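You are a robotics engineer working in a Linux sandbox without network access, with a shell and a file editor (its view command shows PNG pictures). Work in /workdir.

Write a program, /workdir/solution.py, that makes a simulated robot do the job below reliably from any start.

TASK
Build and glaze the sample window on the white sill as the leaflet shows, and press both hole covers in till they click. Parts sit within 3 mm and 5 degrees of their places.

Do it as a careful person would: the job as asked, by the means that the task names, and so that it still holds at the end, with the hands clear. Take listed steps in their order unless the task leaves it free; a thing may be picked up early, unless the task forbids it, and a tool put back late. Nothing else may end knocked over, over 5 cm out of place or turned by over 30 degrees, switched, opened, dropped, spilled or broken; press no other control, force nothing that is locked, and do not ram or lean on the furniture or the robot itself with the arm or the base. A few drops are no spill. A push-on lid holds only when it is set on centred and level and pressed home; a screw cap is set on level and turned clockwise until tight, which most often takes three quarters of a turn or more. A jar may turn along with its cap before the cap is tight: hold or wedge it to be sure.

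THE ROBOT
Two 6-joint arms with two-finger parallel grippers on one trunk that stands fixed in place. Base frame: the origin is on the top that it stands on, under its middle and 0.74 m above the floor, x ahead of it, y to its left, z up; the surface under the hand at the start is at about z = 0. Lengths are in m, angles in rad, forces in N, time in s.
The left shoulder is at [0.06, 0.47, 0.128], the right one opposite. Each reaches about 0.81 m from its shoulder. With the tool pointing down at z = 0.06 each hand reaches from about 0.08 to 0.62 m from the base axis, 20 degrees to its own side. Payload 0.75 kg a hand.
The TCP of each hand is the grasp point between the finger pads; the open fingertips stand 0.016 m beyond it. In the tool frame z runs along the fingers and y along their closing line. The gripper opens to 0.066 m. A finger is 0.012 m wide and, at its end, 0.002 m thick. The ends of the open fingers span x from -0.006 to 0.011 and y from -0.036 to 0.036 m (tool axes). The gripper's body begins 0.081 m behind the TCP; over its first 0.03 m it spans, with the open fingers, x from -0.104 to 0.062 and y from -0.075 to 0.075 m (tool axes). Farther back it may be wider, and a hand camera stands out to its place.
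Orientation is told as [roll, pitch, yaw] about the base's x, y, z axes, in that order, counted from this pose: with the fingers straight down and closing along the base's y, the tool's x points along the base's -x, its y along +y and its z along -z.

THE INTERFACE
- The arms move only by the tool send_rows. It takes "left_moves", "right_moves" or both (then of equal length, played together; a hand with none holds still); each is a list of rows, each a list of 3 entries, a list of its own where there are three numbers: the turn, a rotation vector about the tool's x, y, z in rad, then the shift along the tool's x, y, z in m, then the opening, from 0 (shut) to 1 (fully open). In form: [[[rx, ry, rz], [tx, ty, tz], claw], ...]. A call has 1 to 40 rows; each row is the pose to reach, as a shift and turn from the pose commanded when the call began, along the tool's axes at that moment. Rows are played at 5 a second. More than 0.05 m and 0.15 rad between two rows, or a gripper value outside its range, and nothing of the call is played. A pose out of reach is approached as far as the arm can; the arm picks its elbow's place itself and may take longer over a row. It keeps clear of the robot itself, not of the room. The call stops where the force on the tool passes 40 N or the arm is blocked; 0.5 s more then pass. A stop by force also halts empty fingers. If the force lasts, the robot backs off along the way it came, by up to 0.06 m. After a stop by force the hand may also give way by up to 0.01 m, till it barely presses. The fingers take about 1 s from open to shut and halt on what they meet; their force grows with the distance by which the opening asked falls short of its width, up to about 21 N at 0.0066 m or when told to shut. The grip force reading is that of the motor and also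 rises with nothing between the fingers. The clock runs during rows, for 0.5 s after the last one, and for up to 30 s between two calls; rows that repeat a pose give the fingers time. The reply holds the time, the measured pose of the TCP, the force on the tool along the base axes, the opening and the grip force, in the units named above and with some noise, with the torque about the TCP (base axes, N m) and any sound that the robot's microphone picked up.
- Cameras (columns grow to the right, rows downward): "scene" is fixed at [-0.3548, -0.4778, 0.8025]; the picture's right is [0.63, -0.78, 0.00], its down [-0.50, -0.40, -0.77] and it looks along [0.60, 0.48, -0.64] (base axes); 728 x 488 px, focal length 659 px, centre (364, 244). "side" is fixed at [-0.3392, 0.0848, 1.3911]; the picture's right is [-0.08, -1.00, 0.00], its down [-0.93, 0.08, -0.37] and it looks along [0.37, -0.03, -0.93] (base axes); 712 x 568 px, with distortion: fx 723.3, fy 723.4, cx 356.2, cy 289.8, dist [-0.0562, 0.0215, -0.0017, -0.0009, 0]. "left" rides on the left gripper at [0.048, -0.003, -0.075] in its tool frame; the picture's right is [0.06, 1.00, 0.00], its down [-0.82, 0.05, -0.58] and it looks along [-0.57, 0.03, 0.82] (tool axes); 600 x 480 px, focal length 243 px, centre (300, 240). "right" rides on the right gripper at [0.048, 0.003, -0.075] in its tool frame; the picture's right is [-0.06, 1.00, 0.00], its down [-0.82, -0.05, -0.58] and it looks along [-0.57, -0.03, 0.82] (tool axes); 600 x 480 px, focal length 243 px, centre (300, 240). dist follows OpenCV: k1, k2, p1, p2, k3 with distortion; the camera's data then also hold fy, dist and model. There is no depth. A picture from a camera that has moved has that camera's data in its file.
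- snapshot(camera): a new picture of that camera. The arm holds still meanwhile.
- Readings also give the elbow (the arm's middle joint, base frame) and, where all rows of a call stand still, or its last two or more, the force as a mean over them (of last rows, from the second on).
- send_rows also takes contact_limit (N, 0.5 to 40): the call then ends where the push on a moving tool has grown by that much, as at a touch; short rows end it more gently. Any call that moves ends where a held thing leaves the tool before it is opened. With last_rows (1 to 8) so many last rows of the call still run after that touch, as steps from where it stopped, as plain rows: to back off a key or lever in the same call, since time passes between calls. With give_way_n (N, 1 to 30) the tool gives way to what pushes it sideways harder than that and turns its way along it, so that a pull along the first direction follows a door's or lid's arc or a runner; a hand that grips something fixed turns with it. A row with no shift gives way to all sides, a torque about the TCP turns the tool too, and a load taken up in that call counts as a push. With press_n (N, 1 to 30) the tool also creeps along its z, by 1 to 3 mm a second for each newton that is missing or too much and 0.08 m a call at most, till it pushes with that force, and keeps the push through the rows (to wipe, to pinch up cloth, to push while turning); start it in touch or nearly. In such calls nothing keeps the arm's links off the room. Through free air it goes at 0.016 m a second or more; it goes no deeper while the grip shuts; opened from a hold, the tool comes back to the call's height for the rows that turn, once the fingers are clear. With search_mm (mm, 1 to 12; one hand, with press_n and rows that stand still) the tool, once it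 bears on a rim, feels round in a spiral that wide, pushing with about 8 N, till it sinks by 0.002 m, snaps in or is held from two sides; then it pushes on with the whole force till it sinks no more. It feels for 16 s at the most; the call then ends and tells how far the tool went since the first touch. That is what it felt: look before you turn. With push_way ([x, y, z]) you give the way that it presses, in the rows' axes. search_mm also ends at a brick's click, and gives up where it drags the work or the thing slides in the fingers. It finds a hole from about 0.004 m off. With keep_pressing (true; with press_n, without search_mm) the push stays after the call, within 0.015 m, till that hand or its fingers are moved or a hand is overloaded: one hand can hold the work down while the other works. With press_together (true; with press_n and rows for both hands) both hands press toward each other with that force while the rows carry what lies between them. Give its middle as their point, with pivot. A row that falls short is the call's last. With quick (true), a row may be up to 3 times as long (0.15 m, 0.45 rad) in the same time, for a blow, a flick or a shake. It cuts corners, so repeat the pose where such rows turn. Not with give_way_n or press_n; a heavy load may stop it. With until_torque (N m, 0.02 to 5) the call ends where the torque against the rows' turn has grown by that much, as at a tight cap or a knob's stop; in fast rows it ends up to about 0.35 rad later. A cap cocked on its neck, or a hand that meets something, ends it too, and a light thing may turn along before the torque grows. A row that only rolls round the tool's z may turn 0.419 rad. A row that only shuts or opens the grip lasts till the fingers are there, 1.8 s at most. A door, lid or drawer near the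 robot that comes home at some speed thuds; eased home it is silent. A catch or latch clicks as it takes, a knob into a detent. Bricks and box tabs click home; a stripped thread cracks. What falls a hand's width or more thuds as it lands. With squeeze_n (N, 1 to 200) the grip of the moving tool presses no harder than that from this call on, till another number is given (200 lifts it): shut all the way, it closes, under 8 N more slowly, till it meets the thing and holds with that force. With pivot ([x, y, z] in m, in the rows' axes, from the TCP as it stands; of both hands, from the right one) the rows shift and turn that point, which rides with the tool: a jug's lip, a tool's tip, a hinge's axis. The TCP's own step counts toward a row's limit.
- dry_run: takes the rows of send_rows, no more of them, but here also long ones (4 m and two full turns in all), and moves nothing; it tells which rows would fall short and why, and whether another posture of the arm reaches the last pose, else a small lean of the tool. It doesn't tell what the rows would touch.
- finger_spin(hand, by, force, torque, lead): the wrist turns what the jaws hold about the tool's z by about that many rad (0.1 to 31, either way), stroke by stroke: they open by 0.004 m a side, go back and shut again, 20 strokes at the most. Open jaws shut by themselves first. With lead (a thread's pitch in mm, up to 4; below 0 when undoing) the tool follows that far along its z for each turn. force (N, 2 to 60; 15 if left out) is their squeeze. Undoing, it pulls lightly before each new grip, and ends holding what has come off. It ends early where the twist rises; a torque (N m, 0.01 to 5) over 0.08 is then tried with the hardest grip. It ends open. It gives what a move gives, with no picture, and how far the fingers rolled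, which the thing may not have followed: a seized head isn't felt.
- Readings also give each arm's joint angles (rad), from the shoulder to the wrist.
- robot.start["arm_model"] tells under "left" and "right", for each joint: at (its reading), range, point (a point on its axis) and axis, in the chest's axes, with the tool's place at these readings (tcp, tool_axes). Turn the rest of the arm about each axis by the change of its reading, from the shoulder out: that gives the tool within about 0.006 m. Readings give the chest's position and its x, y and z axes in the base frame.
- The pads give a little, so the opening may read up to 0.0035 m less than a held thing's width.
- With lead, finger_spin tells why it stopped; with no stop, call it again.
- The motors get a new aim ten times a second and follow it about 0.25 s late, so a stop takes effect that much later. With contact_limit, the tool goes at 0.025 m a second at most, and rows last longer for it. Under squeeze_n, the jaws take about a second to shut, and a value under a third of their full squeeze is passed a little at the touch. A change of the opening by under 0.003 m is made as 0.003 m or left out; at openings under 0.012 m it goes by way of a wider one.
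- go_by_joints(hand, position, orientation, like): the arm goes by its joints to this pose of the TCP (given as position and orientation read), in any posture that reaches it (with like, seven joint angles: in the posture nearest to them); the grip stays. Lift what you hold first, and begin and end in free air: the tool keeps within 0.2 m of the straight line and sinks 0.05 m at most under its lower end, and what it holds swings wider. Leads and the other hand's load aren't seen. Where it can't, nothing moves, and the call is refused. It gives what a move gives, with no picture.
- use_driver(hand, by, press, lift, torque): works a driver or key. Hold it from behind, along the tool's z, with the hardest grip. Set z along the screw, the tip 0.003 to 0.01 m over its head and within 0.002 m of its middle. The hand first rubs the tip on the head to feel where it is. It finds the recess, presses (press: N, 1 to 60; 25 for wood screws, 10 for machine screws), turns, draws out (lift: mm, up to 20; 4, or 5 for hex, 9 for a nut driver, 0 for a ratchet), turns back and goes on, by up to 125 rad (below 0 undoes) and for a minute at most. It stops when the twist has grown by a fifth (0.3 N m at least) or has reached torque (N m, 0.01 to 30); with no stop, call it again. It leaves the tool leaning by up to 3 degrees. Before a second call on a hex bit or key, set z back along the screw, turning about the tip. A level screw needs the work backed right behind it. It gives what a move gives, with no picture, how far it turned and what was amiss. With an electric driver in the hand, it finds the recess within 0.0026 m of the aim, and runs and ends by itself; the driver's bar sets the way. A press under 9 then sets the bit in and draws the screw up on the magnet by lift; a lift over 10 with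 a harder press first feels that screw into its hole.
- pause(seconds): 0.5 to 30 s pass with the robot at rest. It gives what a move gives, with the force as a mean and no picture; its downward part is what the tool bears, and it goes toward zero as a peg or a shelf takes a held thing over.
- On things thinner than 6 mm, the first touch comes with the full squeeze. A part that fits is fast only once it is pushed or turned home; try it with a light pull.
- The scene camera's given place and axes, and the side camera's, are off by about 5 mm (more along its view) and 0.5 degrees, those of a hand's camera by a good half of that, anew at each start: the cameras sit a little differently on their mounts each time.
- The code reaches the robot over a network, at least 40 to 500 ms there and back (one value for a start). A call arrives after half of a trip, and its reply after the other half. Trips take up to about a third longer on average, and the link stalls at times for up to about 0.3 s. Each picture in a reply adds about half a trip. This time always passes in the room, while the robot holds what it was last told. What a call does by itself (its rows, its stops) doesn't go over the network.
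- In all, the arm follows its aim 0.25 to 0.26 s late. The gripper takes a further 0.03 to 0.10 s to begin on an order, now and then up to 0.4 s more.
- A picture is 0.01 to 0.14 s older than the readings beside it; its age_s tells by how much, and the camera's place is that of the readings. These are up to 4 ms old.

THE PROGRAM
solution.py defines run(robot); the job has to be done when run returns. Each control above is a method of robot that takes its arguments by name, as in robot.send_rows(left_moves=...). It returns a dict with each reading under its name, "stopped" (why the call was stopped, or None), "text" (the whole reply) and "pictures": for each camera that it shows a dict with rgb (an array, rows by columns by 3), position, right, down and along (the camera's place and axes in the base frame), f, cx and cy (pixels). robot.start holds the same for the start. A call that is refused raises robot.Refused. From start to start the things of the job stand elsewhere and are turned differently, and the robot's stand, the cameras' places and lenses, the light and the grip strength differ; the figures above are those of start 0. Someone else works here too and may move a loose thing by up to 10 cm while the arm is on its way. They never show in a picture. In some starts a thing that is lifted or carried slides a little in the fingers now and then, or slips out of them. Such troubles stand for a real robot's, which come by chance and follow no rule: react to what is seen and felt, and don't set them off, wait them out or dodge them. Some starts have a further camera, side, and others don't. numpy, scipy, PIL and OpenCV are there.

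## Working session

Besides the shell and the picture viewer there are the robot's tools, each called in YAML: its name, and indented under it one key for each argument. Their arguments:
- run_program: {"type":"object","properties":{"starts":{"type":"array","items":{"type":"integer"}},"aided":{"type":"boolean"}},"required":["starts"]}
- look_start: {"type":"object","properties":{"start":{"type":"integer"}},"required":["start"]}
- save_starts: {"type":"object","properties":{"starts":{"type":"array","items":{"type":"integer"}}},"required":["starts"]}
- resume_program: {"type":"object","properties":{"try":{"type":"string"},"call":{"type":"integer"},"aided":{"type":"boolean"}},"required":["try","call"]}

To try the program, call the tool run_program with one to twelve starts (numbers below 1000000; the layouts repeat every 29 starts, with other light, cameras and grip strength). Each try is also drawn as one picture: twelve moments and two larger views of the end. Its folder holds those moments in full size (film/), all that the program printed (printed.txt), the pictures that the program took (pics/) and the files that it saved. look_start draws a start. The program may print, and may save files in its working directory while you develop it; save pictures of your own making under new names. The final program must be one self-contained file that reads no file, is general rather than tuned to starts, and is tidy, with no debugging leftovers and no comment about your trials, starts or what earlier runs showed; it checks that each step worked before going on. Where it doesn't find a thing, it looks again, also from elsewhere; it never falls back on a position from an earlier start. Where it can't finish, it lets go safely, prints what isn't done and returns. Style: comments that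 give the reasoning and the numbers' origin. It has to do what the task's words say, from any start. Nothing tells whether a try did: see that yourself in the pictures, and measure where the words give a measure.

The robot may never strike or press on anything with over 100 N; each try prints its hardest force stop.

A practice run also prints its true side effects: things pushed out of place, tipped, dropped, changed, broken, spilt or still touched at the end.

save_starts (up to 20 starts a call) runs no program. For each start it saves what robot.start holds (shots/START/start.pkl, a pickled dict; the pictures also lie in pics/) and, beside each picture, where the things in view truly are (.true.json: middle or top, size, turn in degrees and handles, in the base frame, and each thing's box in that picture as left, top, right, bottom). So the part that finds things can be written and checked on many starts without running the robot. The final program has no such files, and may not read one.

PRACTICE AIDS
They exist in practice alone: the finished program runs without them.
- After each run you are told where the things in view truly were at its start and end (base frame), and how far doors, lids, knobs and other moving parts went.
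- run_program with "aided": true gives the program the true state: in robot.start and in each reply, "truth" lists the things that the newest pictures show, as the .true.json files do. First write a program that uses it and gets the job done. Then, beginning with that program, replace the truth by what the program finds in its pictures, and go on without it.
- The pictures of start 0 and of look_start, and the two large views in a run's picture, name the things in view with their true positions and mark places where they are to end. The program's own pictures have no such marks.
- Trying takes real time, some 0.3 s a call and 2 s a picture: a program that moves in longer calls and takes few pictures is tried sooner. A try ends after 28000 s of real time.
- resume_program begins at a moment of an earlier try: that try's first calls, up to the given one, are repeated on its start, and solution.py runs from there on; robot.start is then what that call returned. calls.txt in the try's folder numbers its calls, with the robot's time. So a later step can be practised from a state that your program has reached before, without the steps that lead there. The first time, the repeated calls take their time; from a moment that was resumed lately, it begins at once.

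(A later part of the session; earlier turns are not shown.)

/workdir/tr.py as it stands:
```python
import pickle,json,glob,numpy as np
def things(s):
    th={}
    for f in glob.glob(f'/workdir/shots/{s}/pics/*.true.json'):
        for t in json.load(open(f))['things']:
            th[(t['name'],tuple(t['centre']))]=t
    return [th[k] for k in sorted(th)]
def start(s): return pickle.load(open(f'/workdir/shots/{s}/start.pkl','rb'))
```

View /workdir/v/a.png

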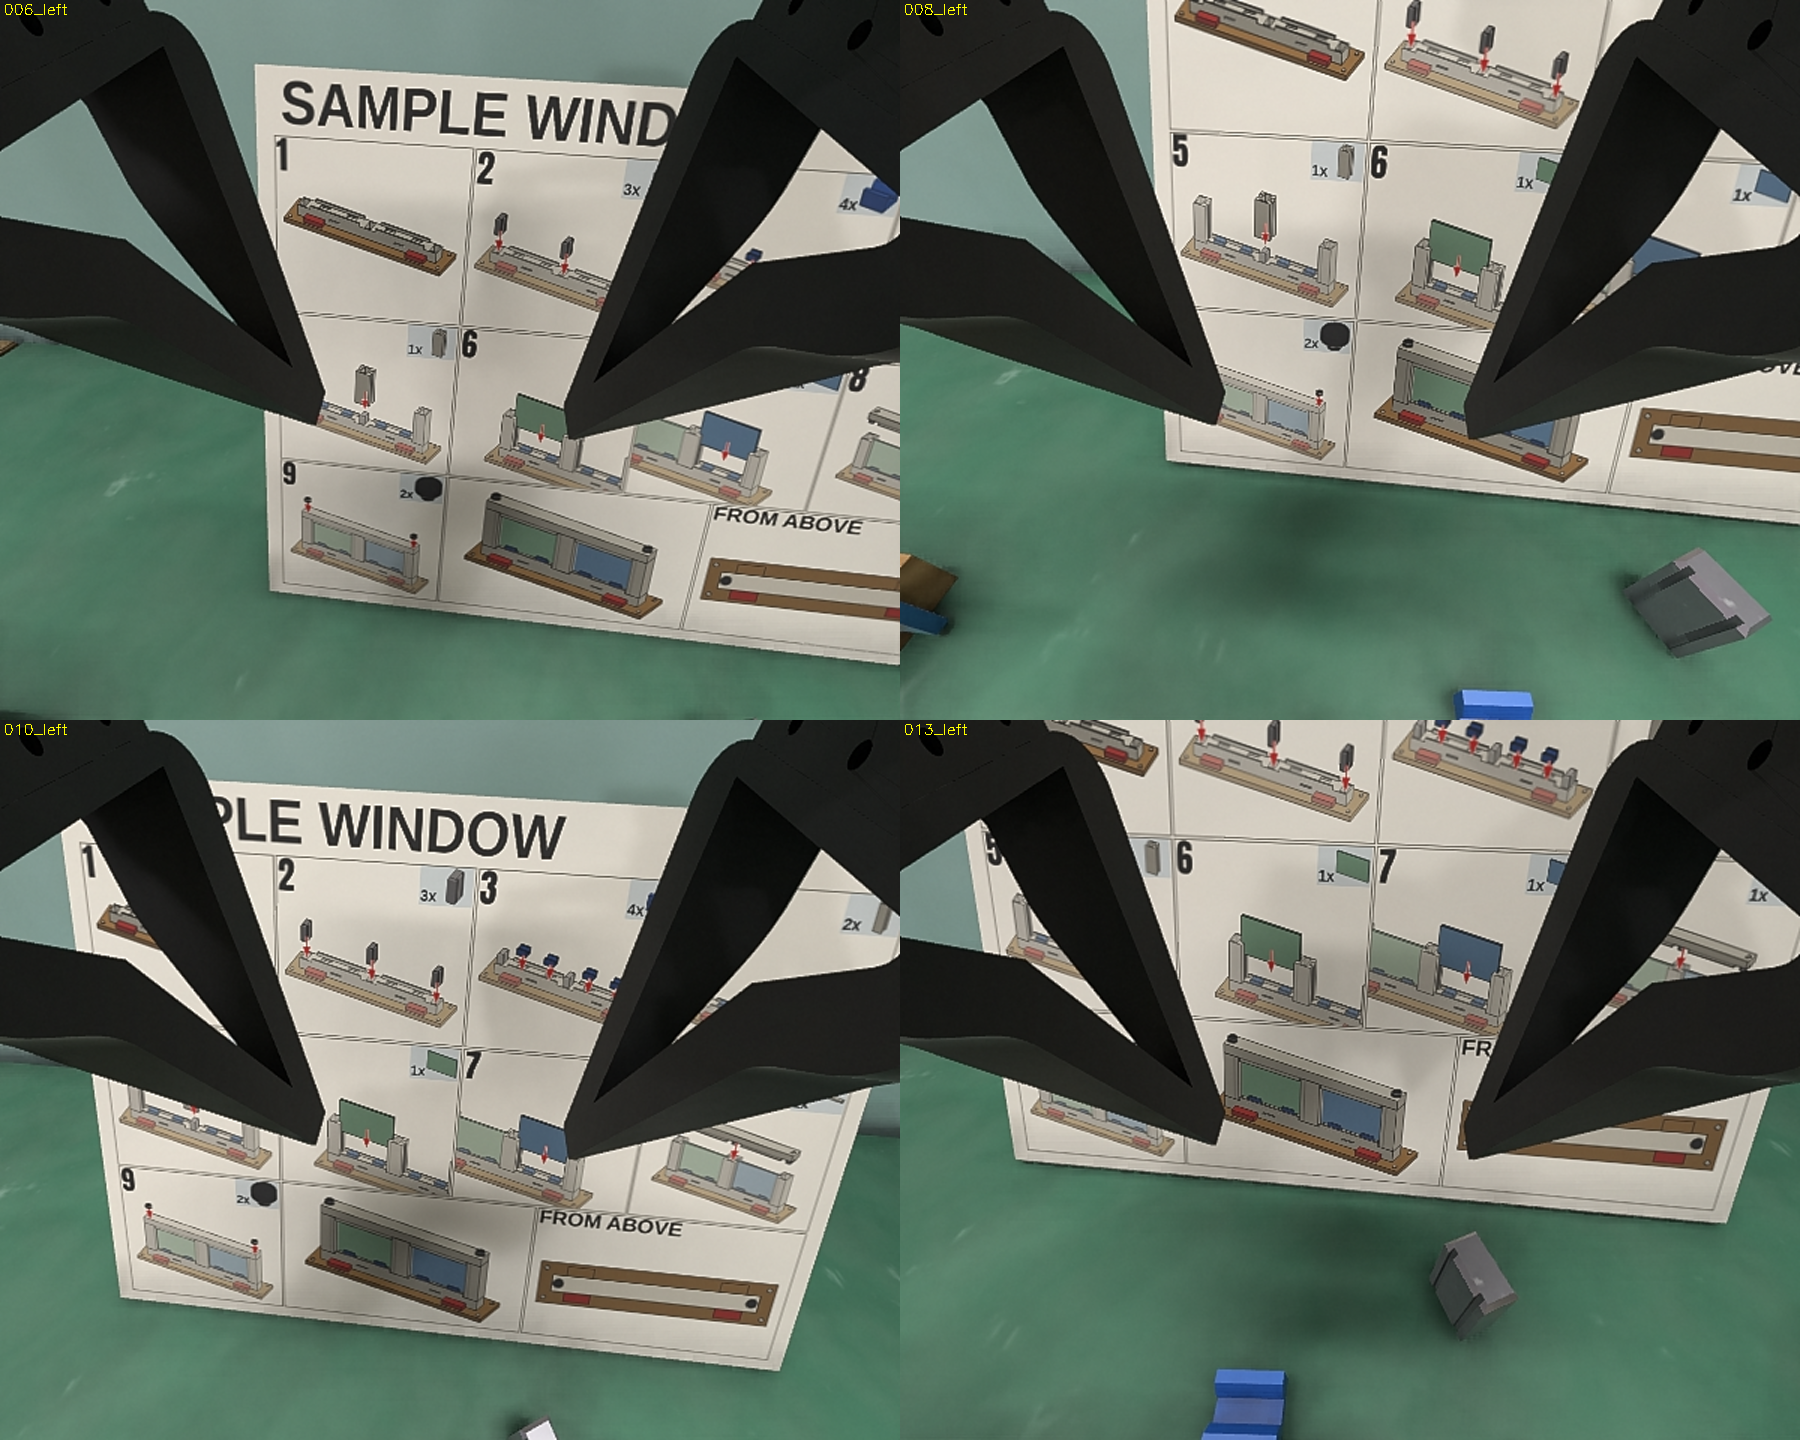

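View /workdir/v/b.png

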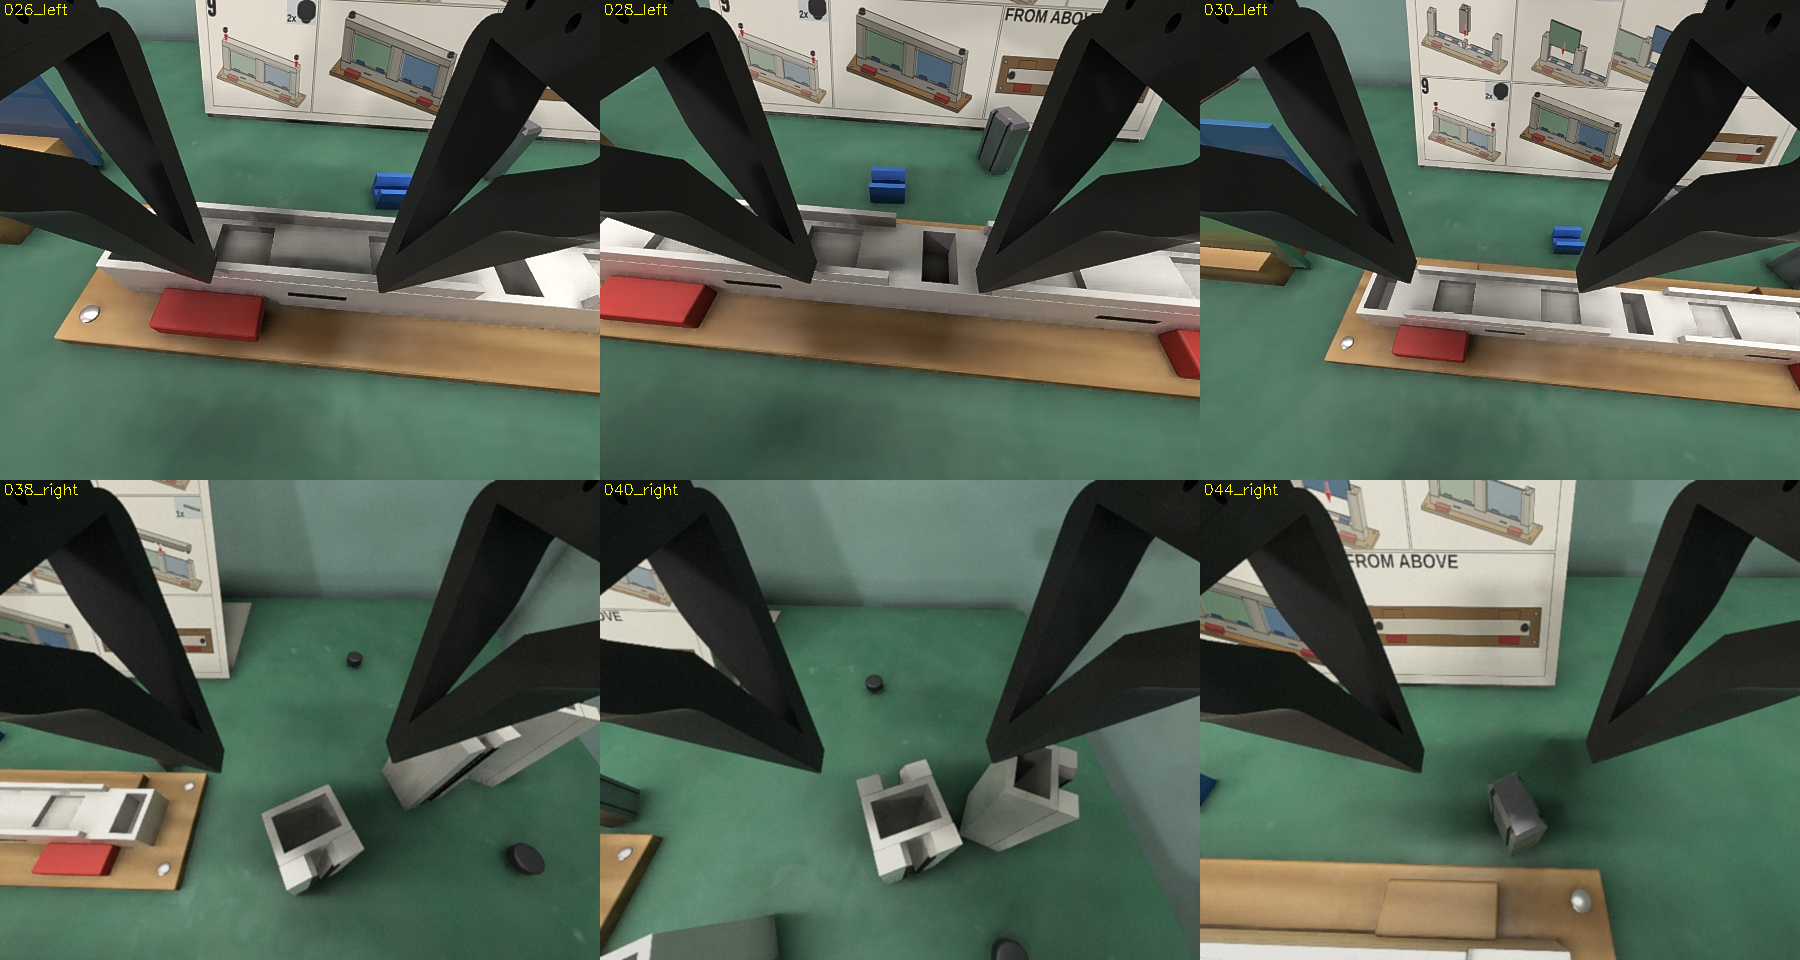

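```bash
cd /workdir; cat > geo.py <<'E'
import numpy as np, cv2
def proj(cam,P):
    P=np.asarray(P,float); d=P-np.array(cam['position'])
    x=d@np.array(cam['right']); y=d@np.array(cam['down']); z=d@np.array(cam['along'])
    x=x/z;y=y/z
    if 'dist' in cam:
        k1,k2,p1,p2,k3=cam['dist']; r=x*x+y*y; g=1+k1*r+k2*r*r+k3*r**3
        x,y=x*g+2*p1*x*y+p2*(r+2*x*x),y*g+p1*(r+2*y*y)+2*p2*x*y
    return np.stack([cam['cx']+cam['f']*x,cam['cy']+cam.get('fy',cam['f'])*y],-1)
def ortho(cam,z=0,x=(-.1,.7),y=(-.7,.7),res=.002):
    X,Y=np.meshgrid(np.arange(x[1],x[0],-res),np.arange(y[1],y[0],-res),indexing='ij')
    uv=proj(cam,np.stack([X,Y,X*0+z],-1)).astype(np.float32)-.5
    return cv2.remap(cam['rgb'],uv[...,0],uv[...,1],cv2.INTER_LINEAR)
E
python3 -c "
from tr import *; from geo import *; from mon import *
ims=[]
for s in range(29):
    d=start(s); i=ortho(d['pictures']['side'],res=.004)[...,::-1].copy(); cv2.putText(i,str(s),(5,20),0,.7,(0,0,255),2); ims.append(i)
mon(ims,cols=6)
ims=[]
for s in range(29):
    d=start(s); t=[t for t in things(s) if t['name']=='leaflet'][0]
    a=np.radians(t['yaw']+90); e=np.array([np.cos(a),np.sin(a),0]); r=np.array([np.sin(a),-np.cos(a),0])
    o=np.array(t['centre'])*[1,1,0]-e*.0965; up=e*.193+[0,0,.265]
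    U,V=np.meshgrid(np.linspace(-.21,.21,200),np.linspace(.62,0,100))
    P=o+U[...,None]*r+V[...,None]*up
    best=None
    for c in ('left','right','scene','side'):
        cam=d['pictures'][c]; uv=proj(cam,P).astype(np.float32); i=cv2.remap(cam['rgb'],uv[...,0],uv[...,1],1)
        sc=(i[:,30:130].min(2)>90).mean()
        if best is None or sc>best[0]: best=(sc,i)
    ims.append(best[1][...,::-1].copy())
mon(ims,out='v/b.png',cols=6,scale=1.3)
"
```

```text
(no output)
```

View /workdir/v/a.png

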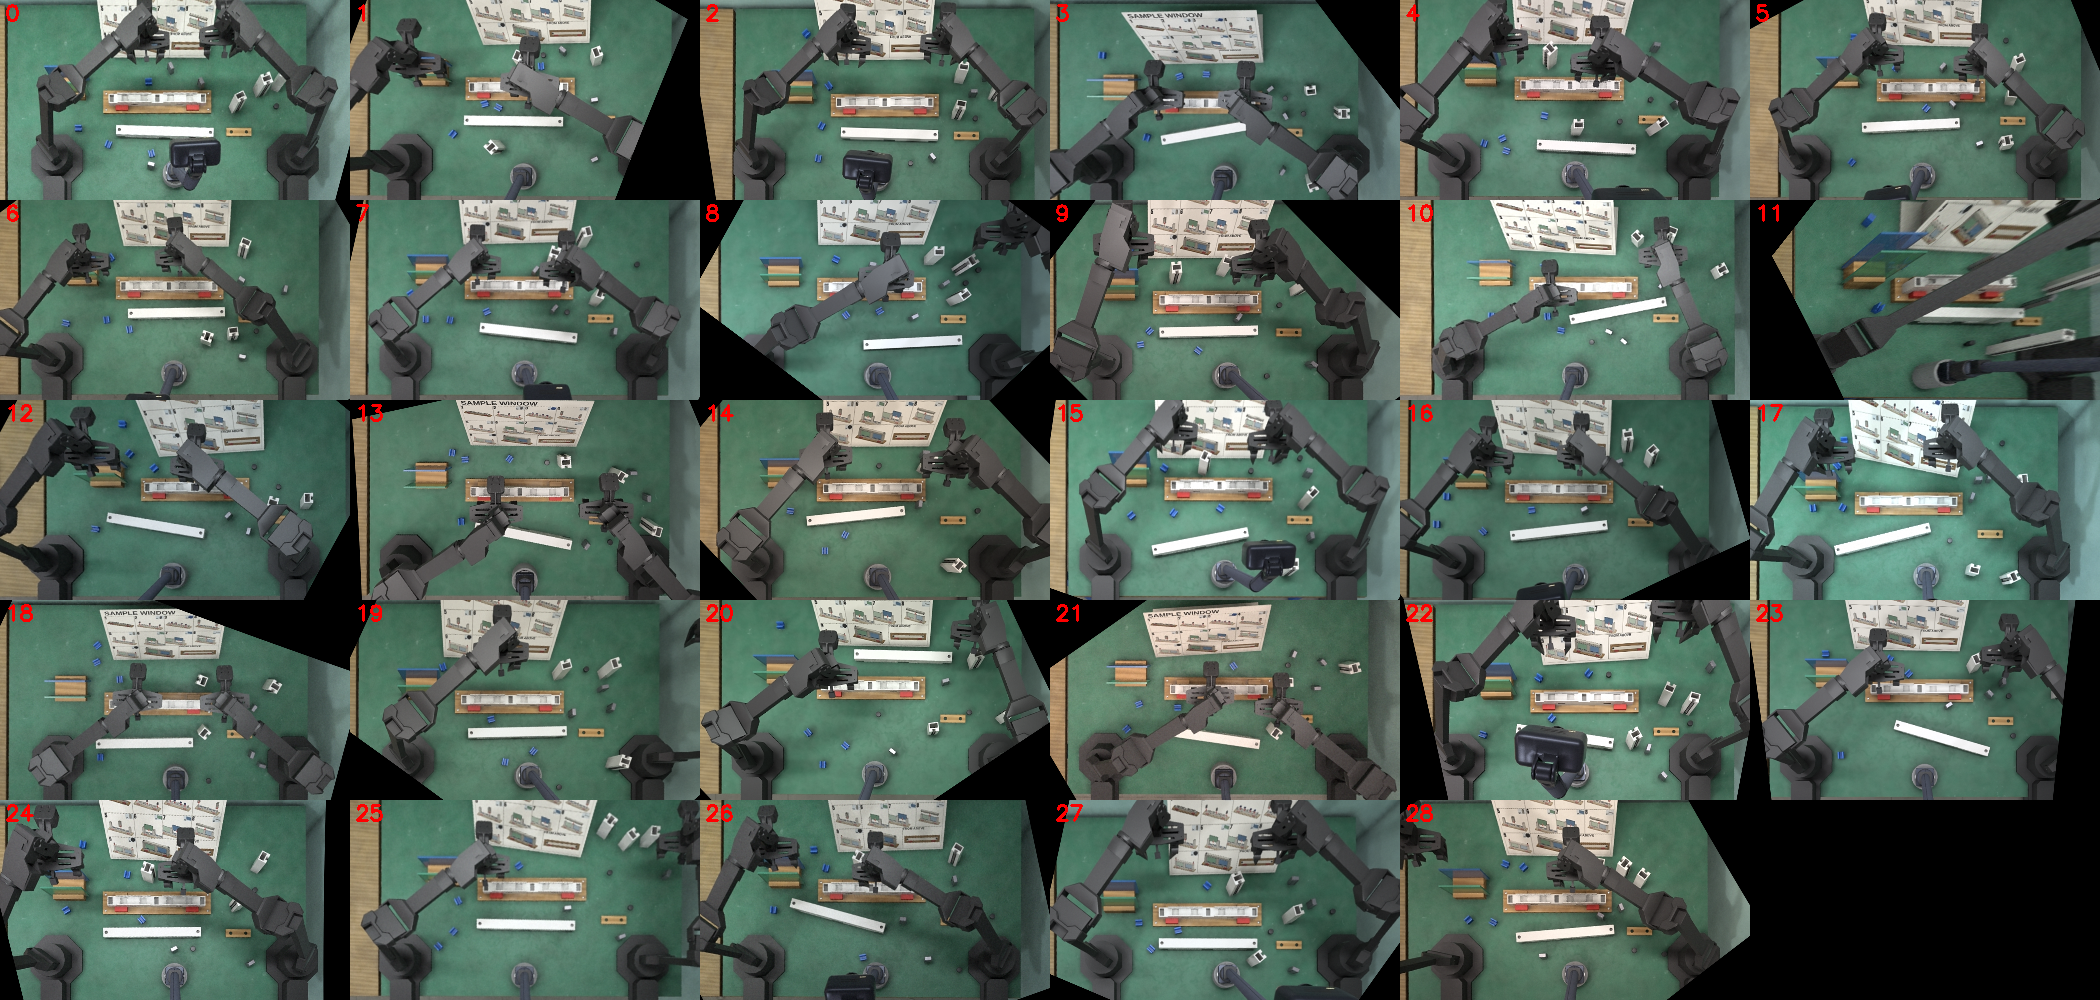

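View /workdir/v/b.png

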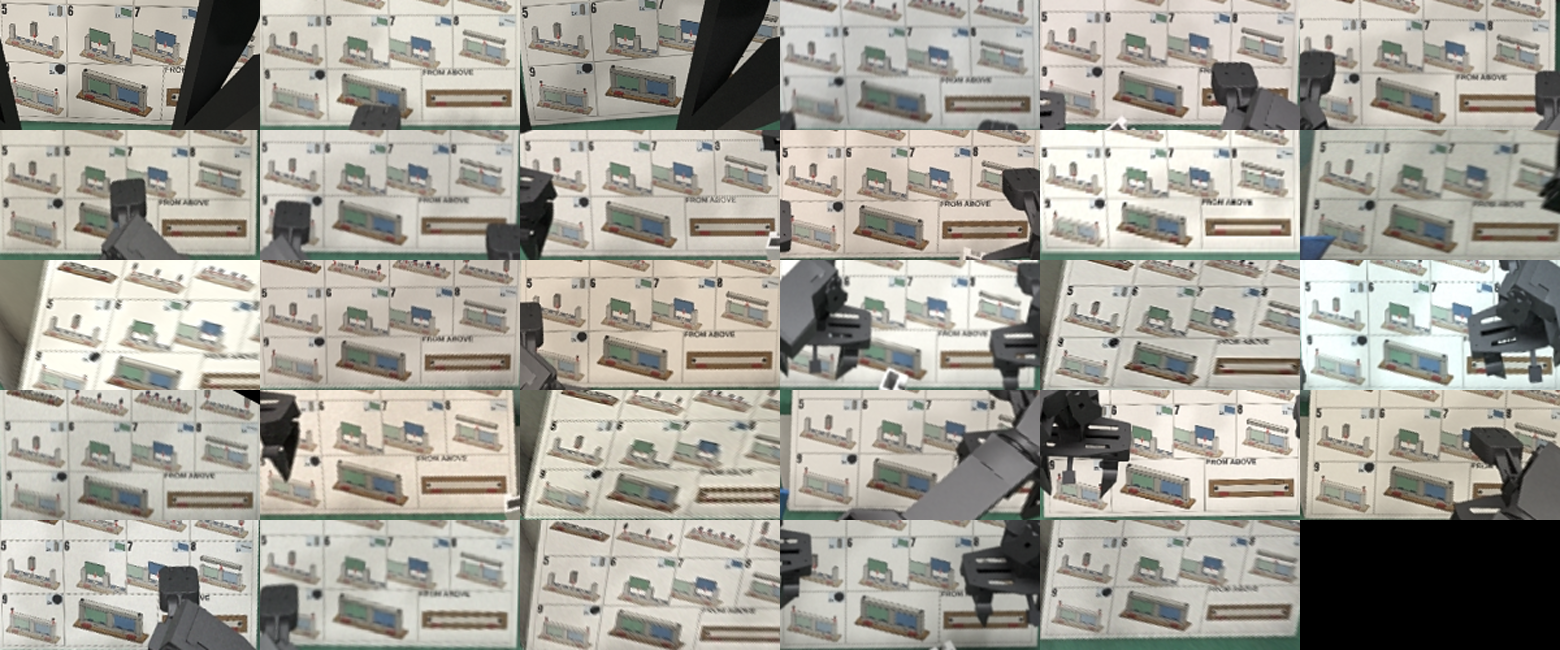

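```bash
cd /workdir; cat > base.py <<'E'
import numpy as np, pickle, time
from scipy.spatial.transform import Rotation as Rot
R0=np.diag([-1.,1.,-1.])
def rpy2R(o): return Rot.from_euler('xyz',o).as_matrix()@R0
def R2rpy(R): return Rot.from_matrix(R@R0.T).as_euler('xyz')
def Rz(a): c,s=np.cos(a),np.sin(a); return np.array([[c,-s,0],[s,c,0],[0,0,1.]])
def Ry(a): c,s=np.cos(a),np.sin(a); return np.array([[c,0,s],[0,1.,0],[-s,0,c]])
def Rx(a): c,s=np.cos(a),np.sin(a); return np.array([[1.,0,0],[0,c,-s],[0,s,c]])
SH={'left':np.array([.06,.47,.128]),'right':np.array([.06,-.47,.128])}
UP=np.array([.06,0,.3]); LF=.3; LT=.1997
def canon(h,q):
    q=np.array(q)[[0,1,3,4,5,6]]
    return q*[-1,1,1,-1,1,-1] if h=='left' else q
def fk(h,a):
    R=Rz(a[0])@Ry(a[1]); p=SH[h]+R@UP; R=R@Ry(a[2]); p=p+R[:,2]*LF
    R=R@Rz(a[3])@Ry(a[4])@Rz(a[5]); return p+R[:,2]*LT,R
LO=np.array([-3.054,-1.815,.035,-3.054,-1.83,-3.054]);HI=np.array([3.054,1.22,3.106,3.054,2.199,3.054])
def ik(h,p,R):
    w=p-R[:,2]*LT-SH[h]; a0=np.arctan2(w[1],w[0]); r=np.hypot(w[0],w[1]); d=np.linalg.norm(w); L=np.linalg.norm(UP); o=np.arctan2(UP[0],UP[2])
    c=(d*d-L*L-LF*LF)/(2*L*LF)
    if abs(c)>1: return None
    b=np.arccos(c); a1=np.arctan2(r,w[2])-np.arctan2(LF*np.sin(b),L+LF*np.cos(b))-o; a2=b+o
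    M=(Rz(a0)@Ry(a1+a2)).T@R
    return np.array([a0,a1,a2,np.arctan2(M[1,2],M[0,2]),np.arccos(np.clip(M[2,2],-1,1)),np.arctan2(M[2,1],-M[2,0])])
def ok(h,p,R):
    a=ik(h,np.array(p,float),R); return a is not None and (a>LO+.03).all() and (a<HI-.03).all() and a[2]>.45
class Rob:
    def __init__(s,robot):
        s.r=robot; s.last=robot.start; s.log=[('start',{},robot.start,None)]
        s.cmd={h:s.pose(h) for h in('left','right')}
        s.grip={'left':1.,'right':1.}
    def call(s,name,**k):
        r=getattr(s.r,name)(**k)
        if 'left_position' in r: s.last=r
        s.log.append((name,k,r,dict(s.cmd)))
        return r
    def pose(s,h): return np.array(s.last[h+'_position']),rpy2R(s.last[h+'_orientation'])
    def rows(s,h,poses,grip=None,quiet=False,**k):
        p0,Rc=s.cmd[h]
        if grip is not None: s.grip[h]=grip
        rows=[[Rot.from_matrix(Rc.T@R).as_rotvec().tolist(),(Rc.T@(p-p0)).tolist(),s.grip[h]] for p,R in poses]
        s.cmd[h]=poses[-1]
        r=s.call('send_rows',**{h+'_moves':rows},**k)
        p,R=poses[-1]; pm,Rm=s.pose(h)
        if r['stopped']: s.cmd[h]=(pm,Rm)
        if not quiet: print(h,'cmd',np.round(p,4),'err mm',np.round((pm-p)*1e3,1),'deg',np.round(np.degrees(Rot.from_matrix(Rm@R.T).as_rotvec()),2),'F',r[h+'_contact_force'],r[h+'_finger_gap'],r['stopped'],'t',r['time'],[l for l in r['text'].split('\n') if not l.split(':')[0].replace('left','').replace('right','') in ('time','_position','_orientation','_contact_force','_wrist_torque','_finger_gap','_gripper_force','_joint angles','_elbow','chest position','chest axes'," joints allow a turn about the tool's z of")])
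        return r
    def move(s,h,p,R,grip=None,step=0.025,hold=1,joint=True,**k):
        p0,Rc=s.cmd[h]; p=np.array(p,float)
        if not ok(h,p,R): print('unreachable',h,p); return None
        a0,a1=ik(h,p0,Rc),ik(h,p,R)
        n=int(max(1,np.ceil(np.linalg.norm(p-p0)/step),np.ceil(np.abs(a1-a0).max()/0.09)))
        ps=[]
        for i in range(1,n+1):
            t=i/n; pj,Rj=fk(h,a0+(a1-a0)*t); ps.append((p0+(p-p0)*t,Rj))
        ps+=[ps[-1]]*hold
        while ps:
            m=len(ps) if len(ps)<=25 else 20
            r=s.rows(h,ps[:m],grip,**k); ps=ps[m:]
            if r['stopped']: break
        return r
    def snap(s,c): return s.call('snapshot',camera=c)
    def save(s): pickle.dump(s.log,open('log.pkl','wb'))
def T(yaw=0,pitch=0,roll=0): return Rz(np.radians(yaw))@Ry(np.radians(pitch))@Rx(np.radians(roll))@R0
E
python3 -c "
from base import *
L=pickle.load(open('runs/004_start0/log.pkl','rb'))
for e in L[:30:3]:
    r=e[2]
    if 'left_position' in r:
      for h in ('left','right'):
        a=canon(h,r[h+'_joint angles']); p,R=fk(h,a); print(h,np.round((p-r[h+'_position'])*1e3,1),np.round((ik(h,np.array(r[h+'_position']),rpy2R(r[h+'_orientation']))-a)*1e3,1))
"
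cat > e2.py <<'E'
def run(robot):
    s=Rob(robot)
    rng=np.random.default_rng(1)
    try:
        s.move('right',[0.3,-0.35,0.28],T())
        for h in ('left','right'):
            sg=1 if h=='left' else -1
            n=0
            while n<36:
                yaw=rng.choice([0,0,0,90,-90,180,45,-45])+rng.uniform(-10,10); pitch=rng.choice([0,0,20,35])
                z=rng.uniform(.09,.24) if n%2 else rng.uniform(.085,.12)
                y=rng.uniform(0,.25) if h=='left' else rng.uniform(-.13,.06)
                R=T(yaw,pitch); p=np.array([.3,y,z])-R[:,2]*0+Rz(np.radians(yaw))[:,0]*(-(z-.04)*.3-pitch*.0003)
                if h=='right' and abs(yaw)>20 and y<-.05 and z<.14: continue
                if not ok(h,p,R): continue
                p0,Rc=s.cmd[h]
                if abs(ik(h,p,R)[5]-ik(h,p0,Rc)[5])>.6:
                    if ok(h,p0+[0,0,.05],Rc): s.move(h,p0+[0,0,.05],Rc,quiet=True)
                    if ok(h,p+[0,0,.05],R): s.move(h,p+[0,0,.05],R,quiet=True)
                s.move(h,p,R,hold=2); s.snap(h); n+=1
            p0,Rc=s.cmd[h]; s.move(h,[.3,sg*.2,.25],Rc); s.move(h,[.3,sg*.35,.28],T())
    finally: s.save()
E
cat base.py e2.py > solution.py
```

```text
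left [-0.3 -0.4 -0.2] [ 0.8 -0.8  0.7  0.6 -0.1 -0.1]
right [ 0.2  0.5 -0.5] [-0.4 -2.3  1.8 -0.1 -0.1  0.5]
left [ 0.2 -0.1 -0.2] [-0.2 -1.7  2.   0.4 -1.5 -2. ]
right [0.7 0.4 0.3] [ 0.  -2.6  3.3 -0.4 -0.7  0.3]
left [ 0.4 -0.1 -0.8] [-0.5 -1.3 -0.4  0.3  1.5  0.8]
right [0.2 0.3 0.3] [-0.5 -1.3  2.2 -0.5 -1.2  2. ]
left [ 0.1  0.  -0.1] [-0.6 -0.9  0.9  0.7 -1.  -1.9]
right [0.1 0.4 0.4] [-0.7 -1.2  2.3 -0.5 -1.3  1.8]
left [-0.  -0.2  0.1] [-0.7 -1.7  1.6  1.5 -2.1 -2. ]
right [ 0.3  0.3 -0.1] [-0.8 -1.7  1.1  0.4 -0.1  1.8]
```

run_program:
  starts: [0]

```text
start 0: the program crashed; ended at 478 s after 239 calls; force stops 0; side effects: none; picture: runs/005_start0/film.png
truly, at the start (base frame, m): frame spigot middle [0.417, 0.017, 0.023], turned -64.0 degrees; white window stile middle [0.268, -0.239, 0.052], turned -155.0 degrees; frame spigot middle [0.034, 0.094, 0.023], turned 165.0 degrees; white window mullion middle [0.334, -0.336, 0.052], turned 20.0 degrees; frame spigot middle [0.357, -0.102, 0.023], turned -64.0 degrees; white window stile middle [0.355, -0.404, 0.052], turned -111.0 degrees; blue setting block middle [0.085, 0.094, 0.009], turned 15.0 degrees; blue setting block middle [0.122, 0.264, 0.009], turned -21.0 degrees; blue setting block middle [0.186, 0.384, 0.009], turned 89.0 degrees; blue setting block middle [0.369, 0.104, 0.009], turned -86.0 degrees; green tinted pane middle [0.321, 0.415, 0.055], turned -90.0 degrees; blue tinted pane middle [0.381, 0.415, 0.055], turned -90.0 degrees; white head rail middle [0.164, 0.041, 0.019], turned -92.0 degrees; black hole cover middle [0.502, -0.301, 0.008], turned 136.0 degrees; black hole cover middle [0.271, -0.403, 0.008], turned 27.0 degrees; leaflet middle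 [0.566, 0.071, 0.133], turned -90.0 degrees
truly, at the end (base frame, m): frame spigot middle [0.417, 0.017, 0.023], turned -64.0 degrees; white window stile middle [0.268, -0.239, 0.052], turned -155.0 degrees; frame spigot middle [0.034, 0.094, 0.023], turned 165.0 degrees; white window mullion middle [0.334, -0.336, 0.052], turned 20.0 degrees; frame spigot middle [0.357, -0.102, 0.023], turned -64.0 degrees; white window stile middle [0.355, -0.404, 0.052], turned -111.0 degrees; blue setting block middle [0.085, 0.094, 0.009], turned 15.0 degrees; blue setting block middle [0.122, 0.264, 0.009], turned -21.0 degrees; blue setting block middle [0.186, 0.384, 0.009], turned 89.0 degrees; blue setting block middle [0.369, 0.104, 0.009], turned -86.0 degrees; green tinted pane middle [0.321, 0.415, 0.055], turned -90.0 degrees; blue tinted pane middle [0.381, 0.415, 0.055], turned -90.0 degrees; white head rail middle [0.164, 0.041, 0.019], turned -92.0 degrees; black hole cover middle [0.502, -0.301, 0.008], turned 136.0 degrees; black hole cover middle [0.271, -0.403, 0.008], turned 27.0 degrees; leaflet middle [0.566, 0.071, 0.133], turned -90.0 degrees
 'right_mean force: [-5.11, -10.22, -3.49]']
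right cmd [ 0.2833 -0.1282  0.0961] err mm [-0.2  2.  -5.1] deg [-0.65  0.14 -0.3 ] F [7.7, 11.7, -0.5] 0.0659 None t 427.0 ['left_mean force: [0.24, 0.34, -0.03]', 'right_mean force: [7.18, 11.29, -0.65]']
right cmd [0.3045 0.0823 0.1039] err mm [2.3 1.2 6.4] deg [ 0.08 -0.68 -0.19] F [0.7, 2.1, 4.6] 0.0659 None t 435.9 ['left_mean force: [0.27, -0.27, 0.2]', 'right_mean force: [1.08, 1.4, 4.46]']
right cmd [0.2879 0.0032 0.1071] err mm [1.1 1.  3.6] deg [ 0.4  -0.34  0.04] F [2.1, 4.4, 4.9] 0.0659 None t 442.4 ['left_mean force: [0.18, -0.3, -0.03]', 'right_mean force: [1.93, 4.42, 4.08]']
right cmd [ 0.2717 -0.1274  0.1146] err mm [1.1 1.5 4.9] deg [ 0.52 -0.54 -0.14] F [1.4, 0.8, 4.2] 0.0659 None t 449.8 ['left_mean force: [0.1, 0.25, -0.31]', 'right_mean force: [1.11, 1.44, 4.18]']
right cmd [0.3033 0.0299 0.1076] err mm [0.2 0.6 1.8] deg [-0.13  0.09 -0.22] F [-10.3, -20.8, -4.5] 0.0659 None t 456.1 ['left_mean force: [0.12, -0.33, 0.1]', 'right_mean force: [-9.85, -20.04, -4.27]']
right cmd [ 0.2821 -0.1     0.0998] err mm [0.8 1.5 5.8] deg [ 0.62 -0.46  0.11] F [1.2, 1.8, 5.3] 0.0659 None t 463.0 ['left_mean force: [0.06, 0.01, -0.02]', 'right_mean force: [0.78, 1.5, 4.49]']
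right cmd [ 0.2861 -0.0218  0.1045] err mm [2.  0.7 5.5] deg [ 0.58 -0.56  0.11] F [1.4, 2.2, 4.8] 0.0659 None t 470.1 ['left_mean force: [-0.15, -0.08, 0.03]', 'right_mean force: [1.01, 1.61, 4.28]']
right cmd [ 0.2415 -0.0445  0.235 ] err mm [ 1.3  2.5 -7.1] deg [-0.92  0.15 -0.19] F [8.1, 18.2, 7.1] 0.0659 None t 477.0 ['left_mean force: [-0.15, 0.3, -0.11]', 'right_mean force: [7.66, 18.9, 6.77]']
Traceback (most recent call last):
  File "solution.py", line 84, in run
    s.move(h,p,R,hold=2); s.snap(h); n+=1
    ~~~~~~^^^^^^^^^^^^^^
  File "solution.py", line 59, in move
    r=s.rows(h,ps[:m],grip,**k); ps=ps[m:]
  File "solution.py", line 43, in rows
    r=s.call('send_rows',**{h+'_moves':rows},**k)
  File "solution.py", line 33, in call
    r=getattr(s.r,name)(**k)
Refused: row 6 steps farther than a row can; nothing moved
```

```bash
cd /workdir; cat > lg.py <<'E'
import pickle,numpy as np
from base import *
def views(run):
    L=pickle.load(open(f'/workdir/runs/{run}/log.pkl','rb')); last=L[0][2]; out=[]
    for i,e in enumerate(L):
        r=e[2]
        if 'left_position' in r: last=r
        if e[0]=='snapshot':
            c=e[1]['camera']; out.append(dict(cam=r['pictures'][c],h=c,read=last,cmd=e[3],i=i,truth=r.get('truth')))
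    return L,out
E
python3 -c "
from lg import *; from mon import *
L,V=views('005_start0'); print(len(V))
for i,v in enumerate(V): print(i,v['h'][0],np.round(v['cam']['position'],2),np.round(v['cam']['along'],1),end=';  ' if i%2==0 else '\n')
"
```

```text
68
0 l [0.31 0.2  0.18] [-0.1  0.2 -1. ];  1 l [0.2  0.1  0.29] [ 0.6  0.  -0.8]
2 l [0.34 0.13 0.2 ] [-0.3 -0.  -1. ];  3 l [0.25 0.05 0.21] [ 0.3  0.5 -0.8]
4 l [0.26 0.11 0.17] [ 0.4 -0.4 -0.8];  5 l [0.26 0.24 0.25] [ 0.  0. -1.]
6 l [0.33 0.07 0.2 ] [ 0. -0. -1.];  7 l [0.38 0.05 0.24] [-0.6 -0.1 -0.8]
8 l [0.31 0.19 0.2 ] [-0.1  0.2 -1. ];  9 l [ 0.3  -0.07  0.24] [-0.   0.6 -0.8]
10 l [0.31 0.02 0.19] [-0.1  0.3 -1. ];  11 l [0.25 0.18 0.26] [ 0.  0. -1.]
12 l [0.23 0.18 0.18] [ 0.6  0.1 -0.8];  13 l [ 0.26 -0.04  0.2 ] [ 0.3  0.5 -0.8]
14 l [0.27 0.11 0.21] [ 0.  0. -1.];  15 l [0.31 0.27 0.26] [-0.1 -0.6 -0.8]
16 l [0.3  0.14 0.19] [-0. -0. -1.];  17 l [0.29 0.1  0.2 ] [-0.  0. -1.]
18 l [0.27 0.   0.2 ] [ 0.  0. -1.];  19 l [0.31 0.15 0.3 ] [-0.1  0.3 -1. ]
20 l [0.25 0.05 0.2 ] [ 0.3  0.  -1. ];  21 l [0.25 0.   0.29] [-0.  0. -1.]
22 l [0.23 0.04 0.18] [ 0.6  0.  -0.8];  23 l [0.31 0.18 0.21] [-0.1 -0.6 -0.8]
24 l [0.29 0.24 0.17] [ 0.1 -0.6 -0.8];  25 l [0.3  0.24 0.31] [ 0.  -0.3 -1. ]
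26 l [0.27 0.05 0.2 ] [ 0.  0. -1.];  27 l [ 0.28 -0.01  0.22] [-0.  0. -1.]
28 l [0.25 0.07 0.19] [ 0.5 -0.3 -0.8];  29 l [0.21 0.11 0.26] [ 0.6  0.  -0.8]
30 l [0.25 0.08 0.2 ] [ 0.3  0.1 -1. ];  31 l [0.23 0.05 0.18] [ 0.6  0.  -0.8]
32 l [0.3  0.08 0.18] [ 0.   0.6 -0.8];  33 l [0.24 0.18 0.3 ] [-0.  0. -1.]
34 l [0.35 0.14 0.2 ] [-0.3 -0.1 -1. ];  35 l [0.3 0.1 0.2] [ 0.  -0.6 -0.8]
36 r [0.27 0.04 0.19] [ 0.2 -0.2 -1. ];  37 r [ 0.23 -0.1   0.32] [ 0.2  0.1 -1. ]
38 r [0.36 0.01 0.17] [-0.6 -0.  -0.8];  39 r [0.37 0.02 0.2 ] [-0.6  0.1 -0.8]
40 r [0.29 0.07 0.17] [ 0.1 -0.6 -0.8];  41 r [0.31 0.11 0.22] [-0.1 -0.3 -1. ]
42 r [ 0.27 -0.06  0.18] [ 0.2  0.1 -1. ];  43 r [ 0.19 -0.07  0.31] [ 0.6 -0.  -0.8]
44 r [0.3  0.08 0.19] [-0.  -0.3 -1. ];  45 r [ 0.29 -0.18  0.31] [ 0.1  0.6 -0.8]
46 r [ 0.27 -0.01  0.2 ] [-0. -0. -1.];  47 r [ 0.3  -0.11  0.18] [-0.   0.6 -0.8]
48 r [ 0.25 -0.01  0.21] [ 0.3 -0.  -1. ];  49 r [ 0.25 -0.07  0.26] [ 0. -0. -1.]
50 r [ 0.26 -0.02  0.19] [ 0.3 -0.  -1. ];  51 r [0.29 0.04 0.18] [ 0.1 -0.6 -0.8]
52 r [ 0.24 -0.02  0.17] [ 0.6 -0.1 -0.8];  53 r [0.19 0.01 0.31] [ 0.6  0.1 -0.8]
54 r [ 0.25 -0.13  0.2 ] [ 0.3 -0.  -1. ];  55 r [ 0.23 -0.01  0.18] [ 0.6 -0.1 -0.8]
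56 r [ 0.23 -0.1   0.17] [ 0.6 -0.1 -0.8];  57 r [ 0.25 -0.17  0.27] [ 0.2  0.2 -1. ]
58 r [ 0.24 -0.06  0.17] [ 0.6  0.  -0.8];  59 r [ 0.23 -0.04  0.2 ] [ 0.6 -0.1 -0.8]
60 r [ 0.23 -0.13  0.17] [ 0.6  0.  -0.8];  61 r [0.31 0.08 0.2 ] [-0.  0. -1.]
62 r [0.26 0.04 0.19] [ 0.3 -0.5 -0.8];  63 r [ 0.25 -0.13  0.21] [ 0.3 -0.  -1. ]
64 r [ 0.31 -0.02  0.19] [-0.1  0.6 -0.8];  65 r [ 0.23 -0.1   0.18] [ 0.6  0.  -0.8]
66 r [0.25 0.01 0.19] [ 0.4 -0.4 -0.8];  67 r [ 0.19 -0.04  0.3 ] [ 0.6 -0.  -0.8]
```

```bash
cd /workdir; python3 -c "
from lg import *; from mon import *; from geo import *
L,V=views('005_start0')
ims=[]
for k in (16,14,18,46):
    i=ortho(V[k]['cam'],z=.036,x=(.225,.325),y=(-.18,.30),res=.00025)[...,::-1].copy(); ims.append(i)
mon(ims,cols=1)
"
```

```text
(no output)
```

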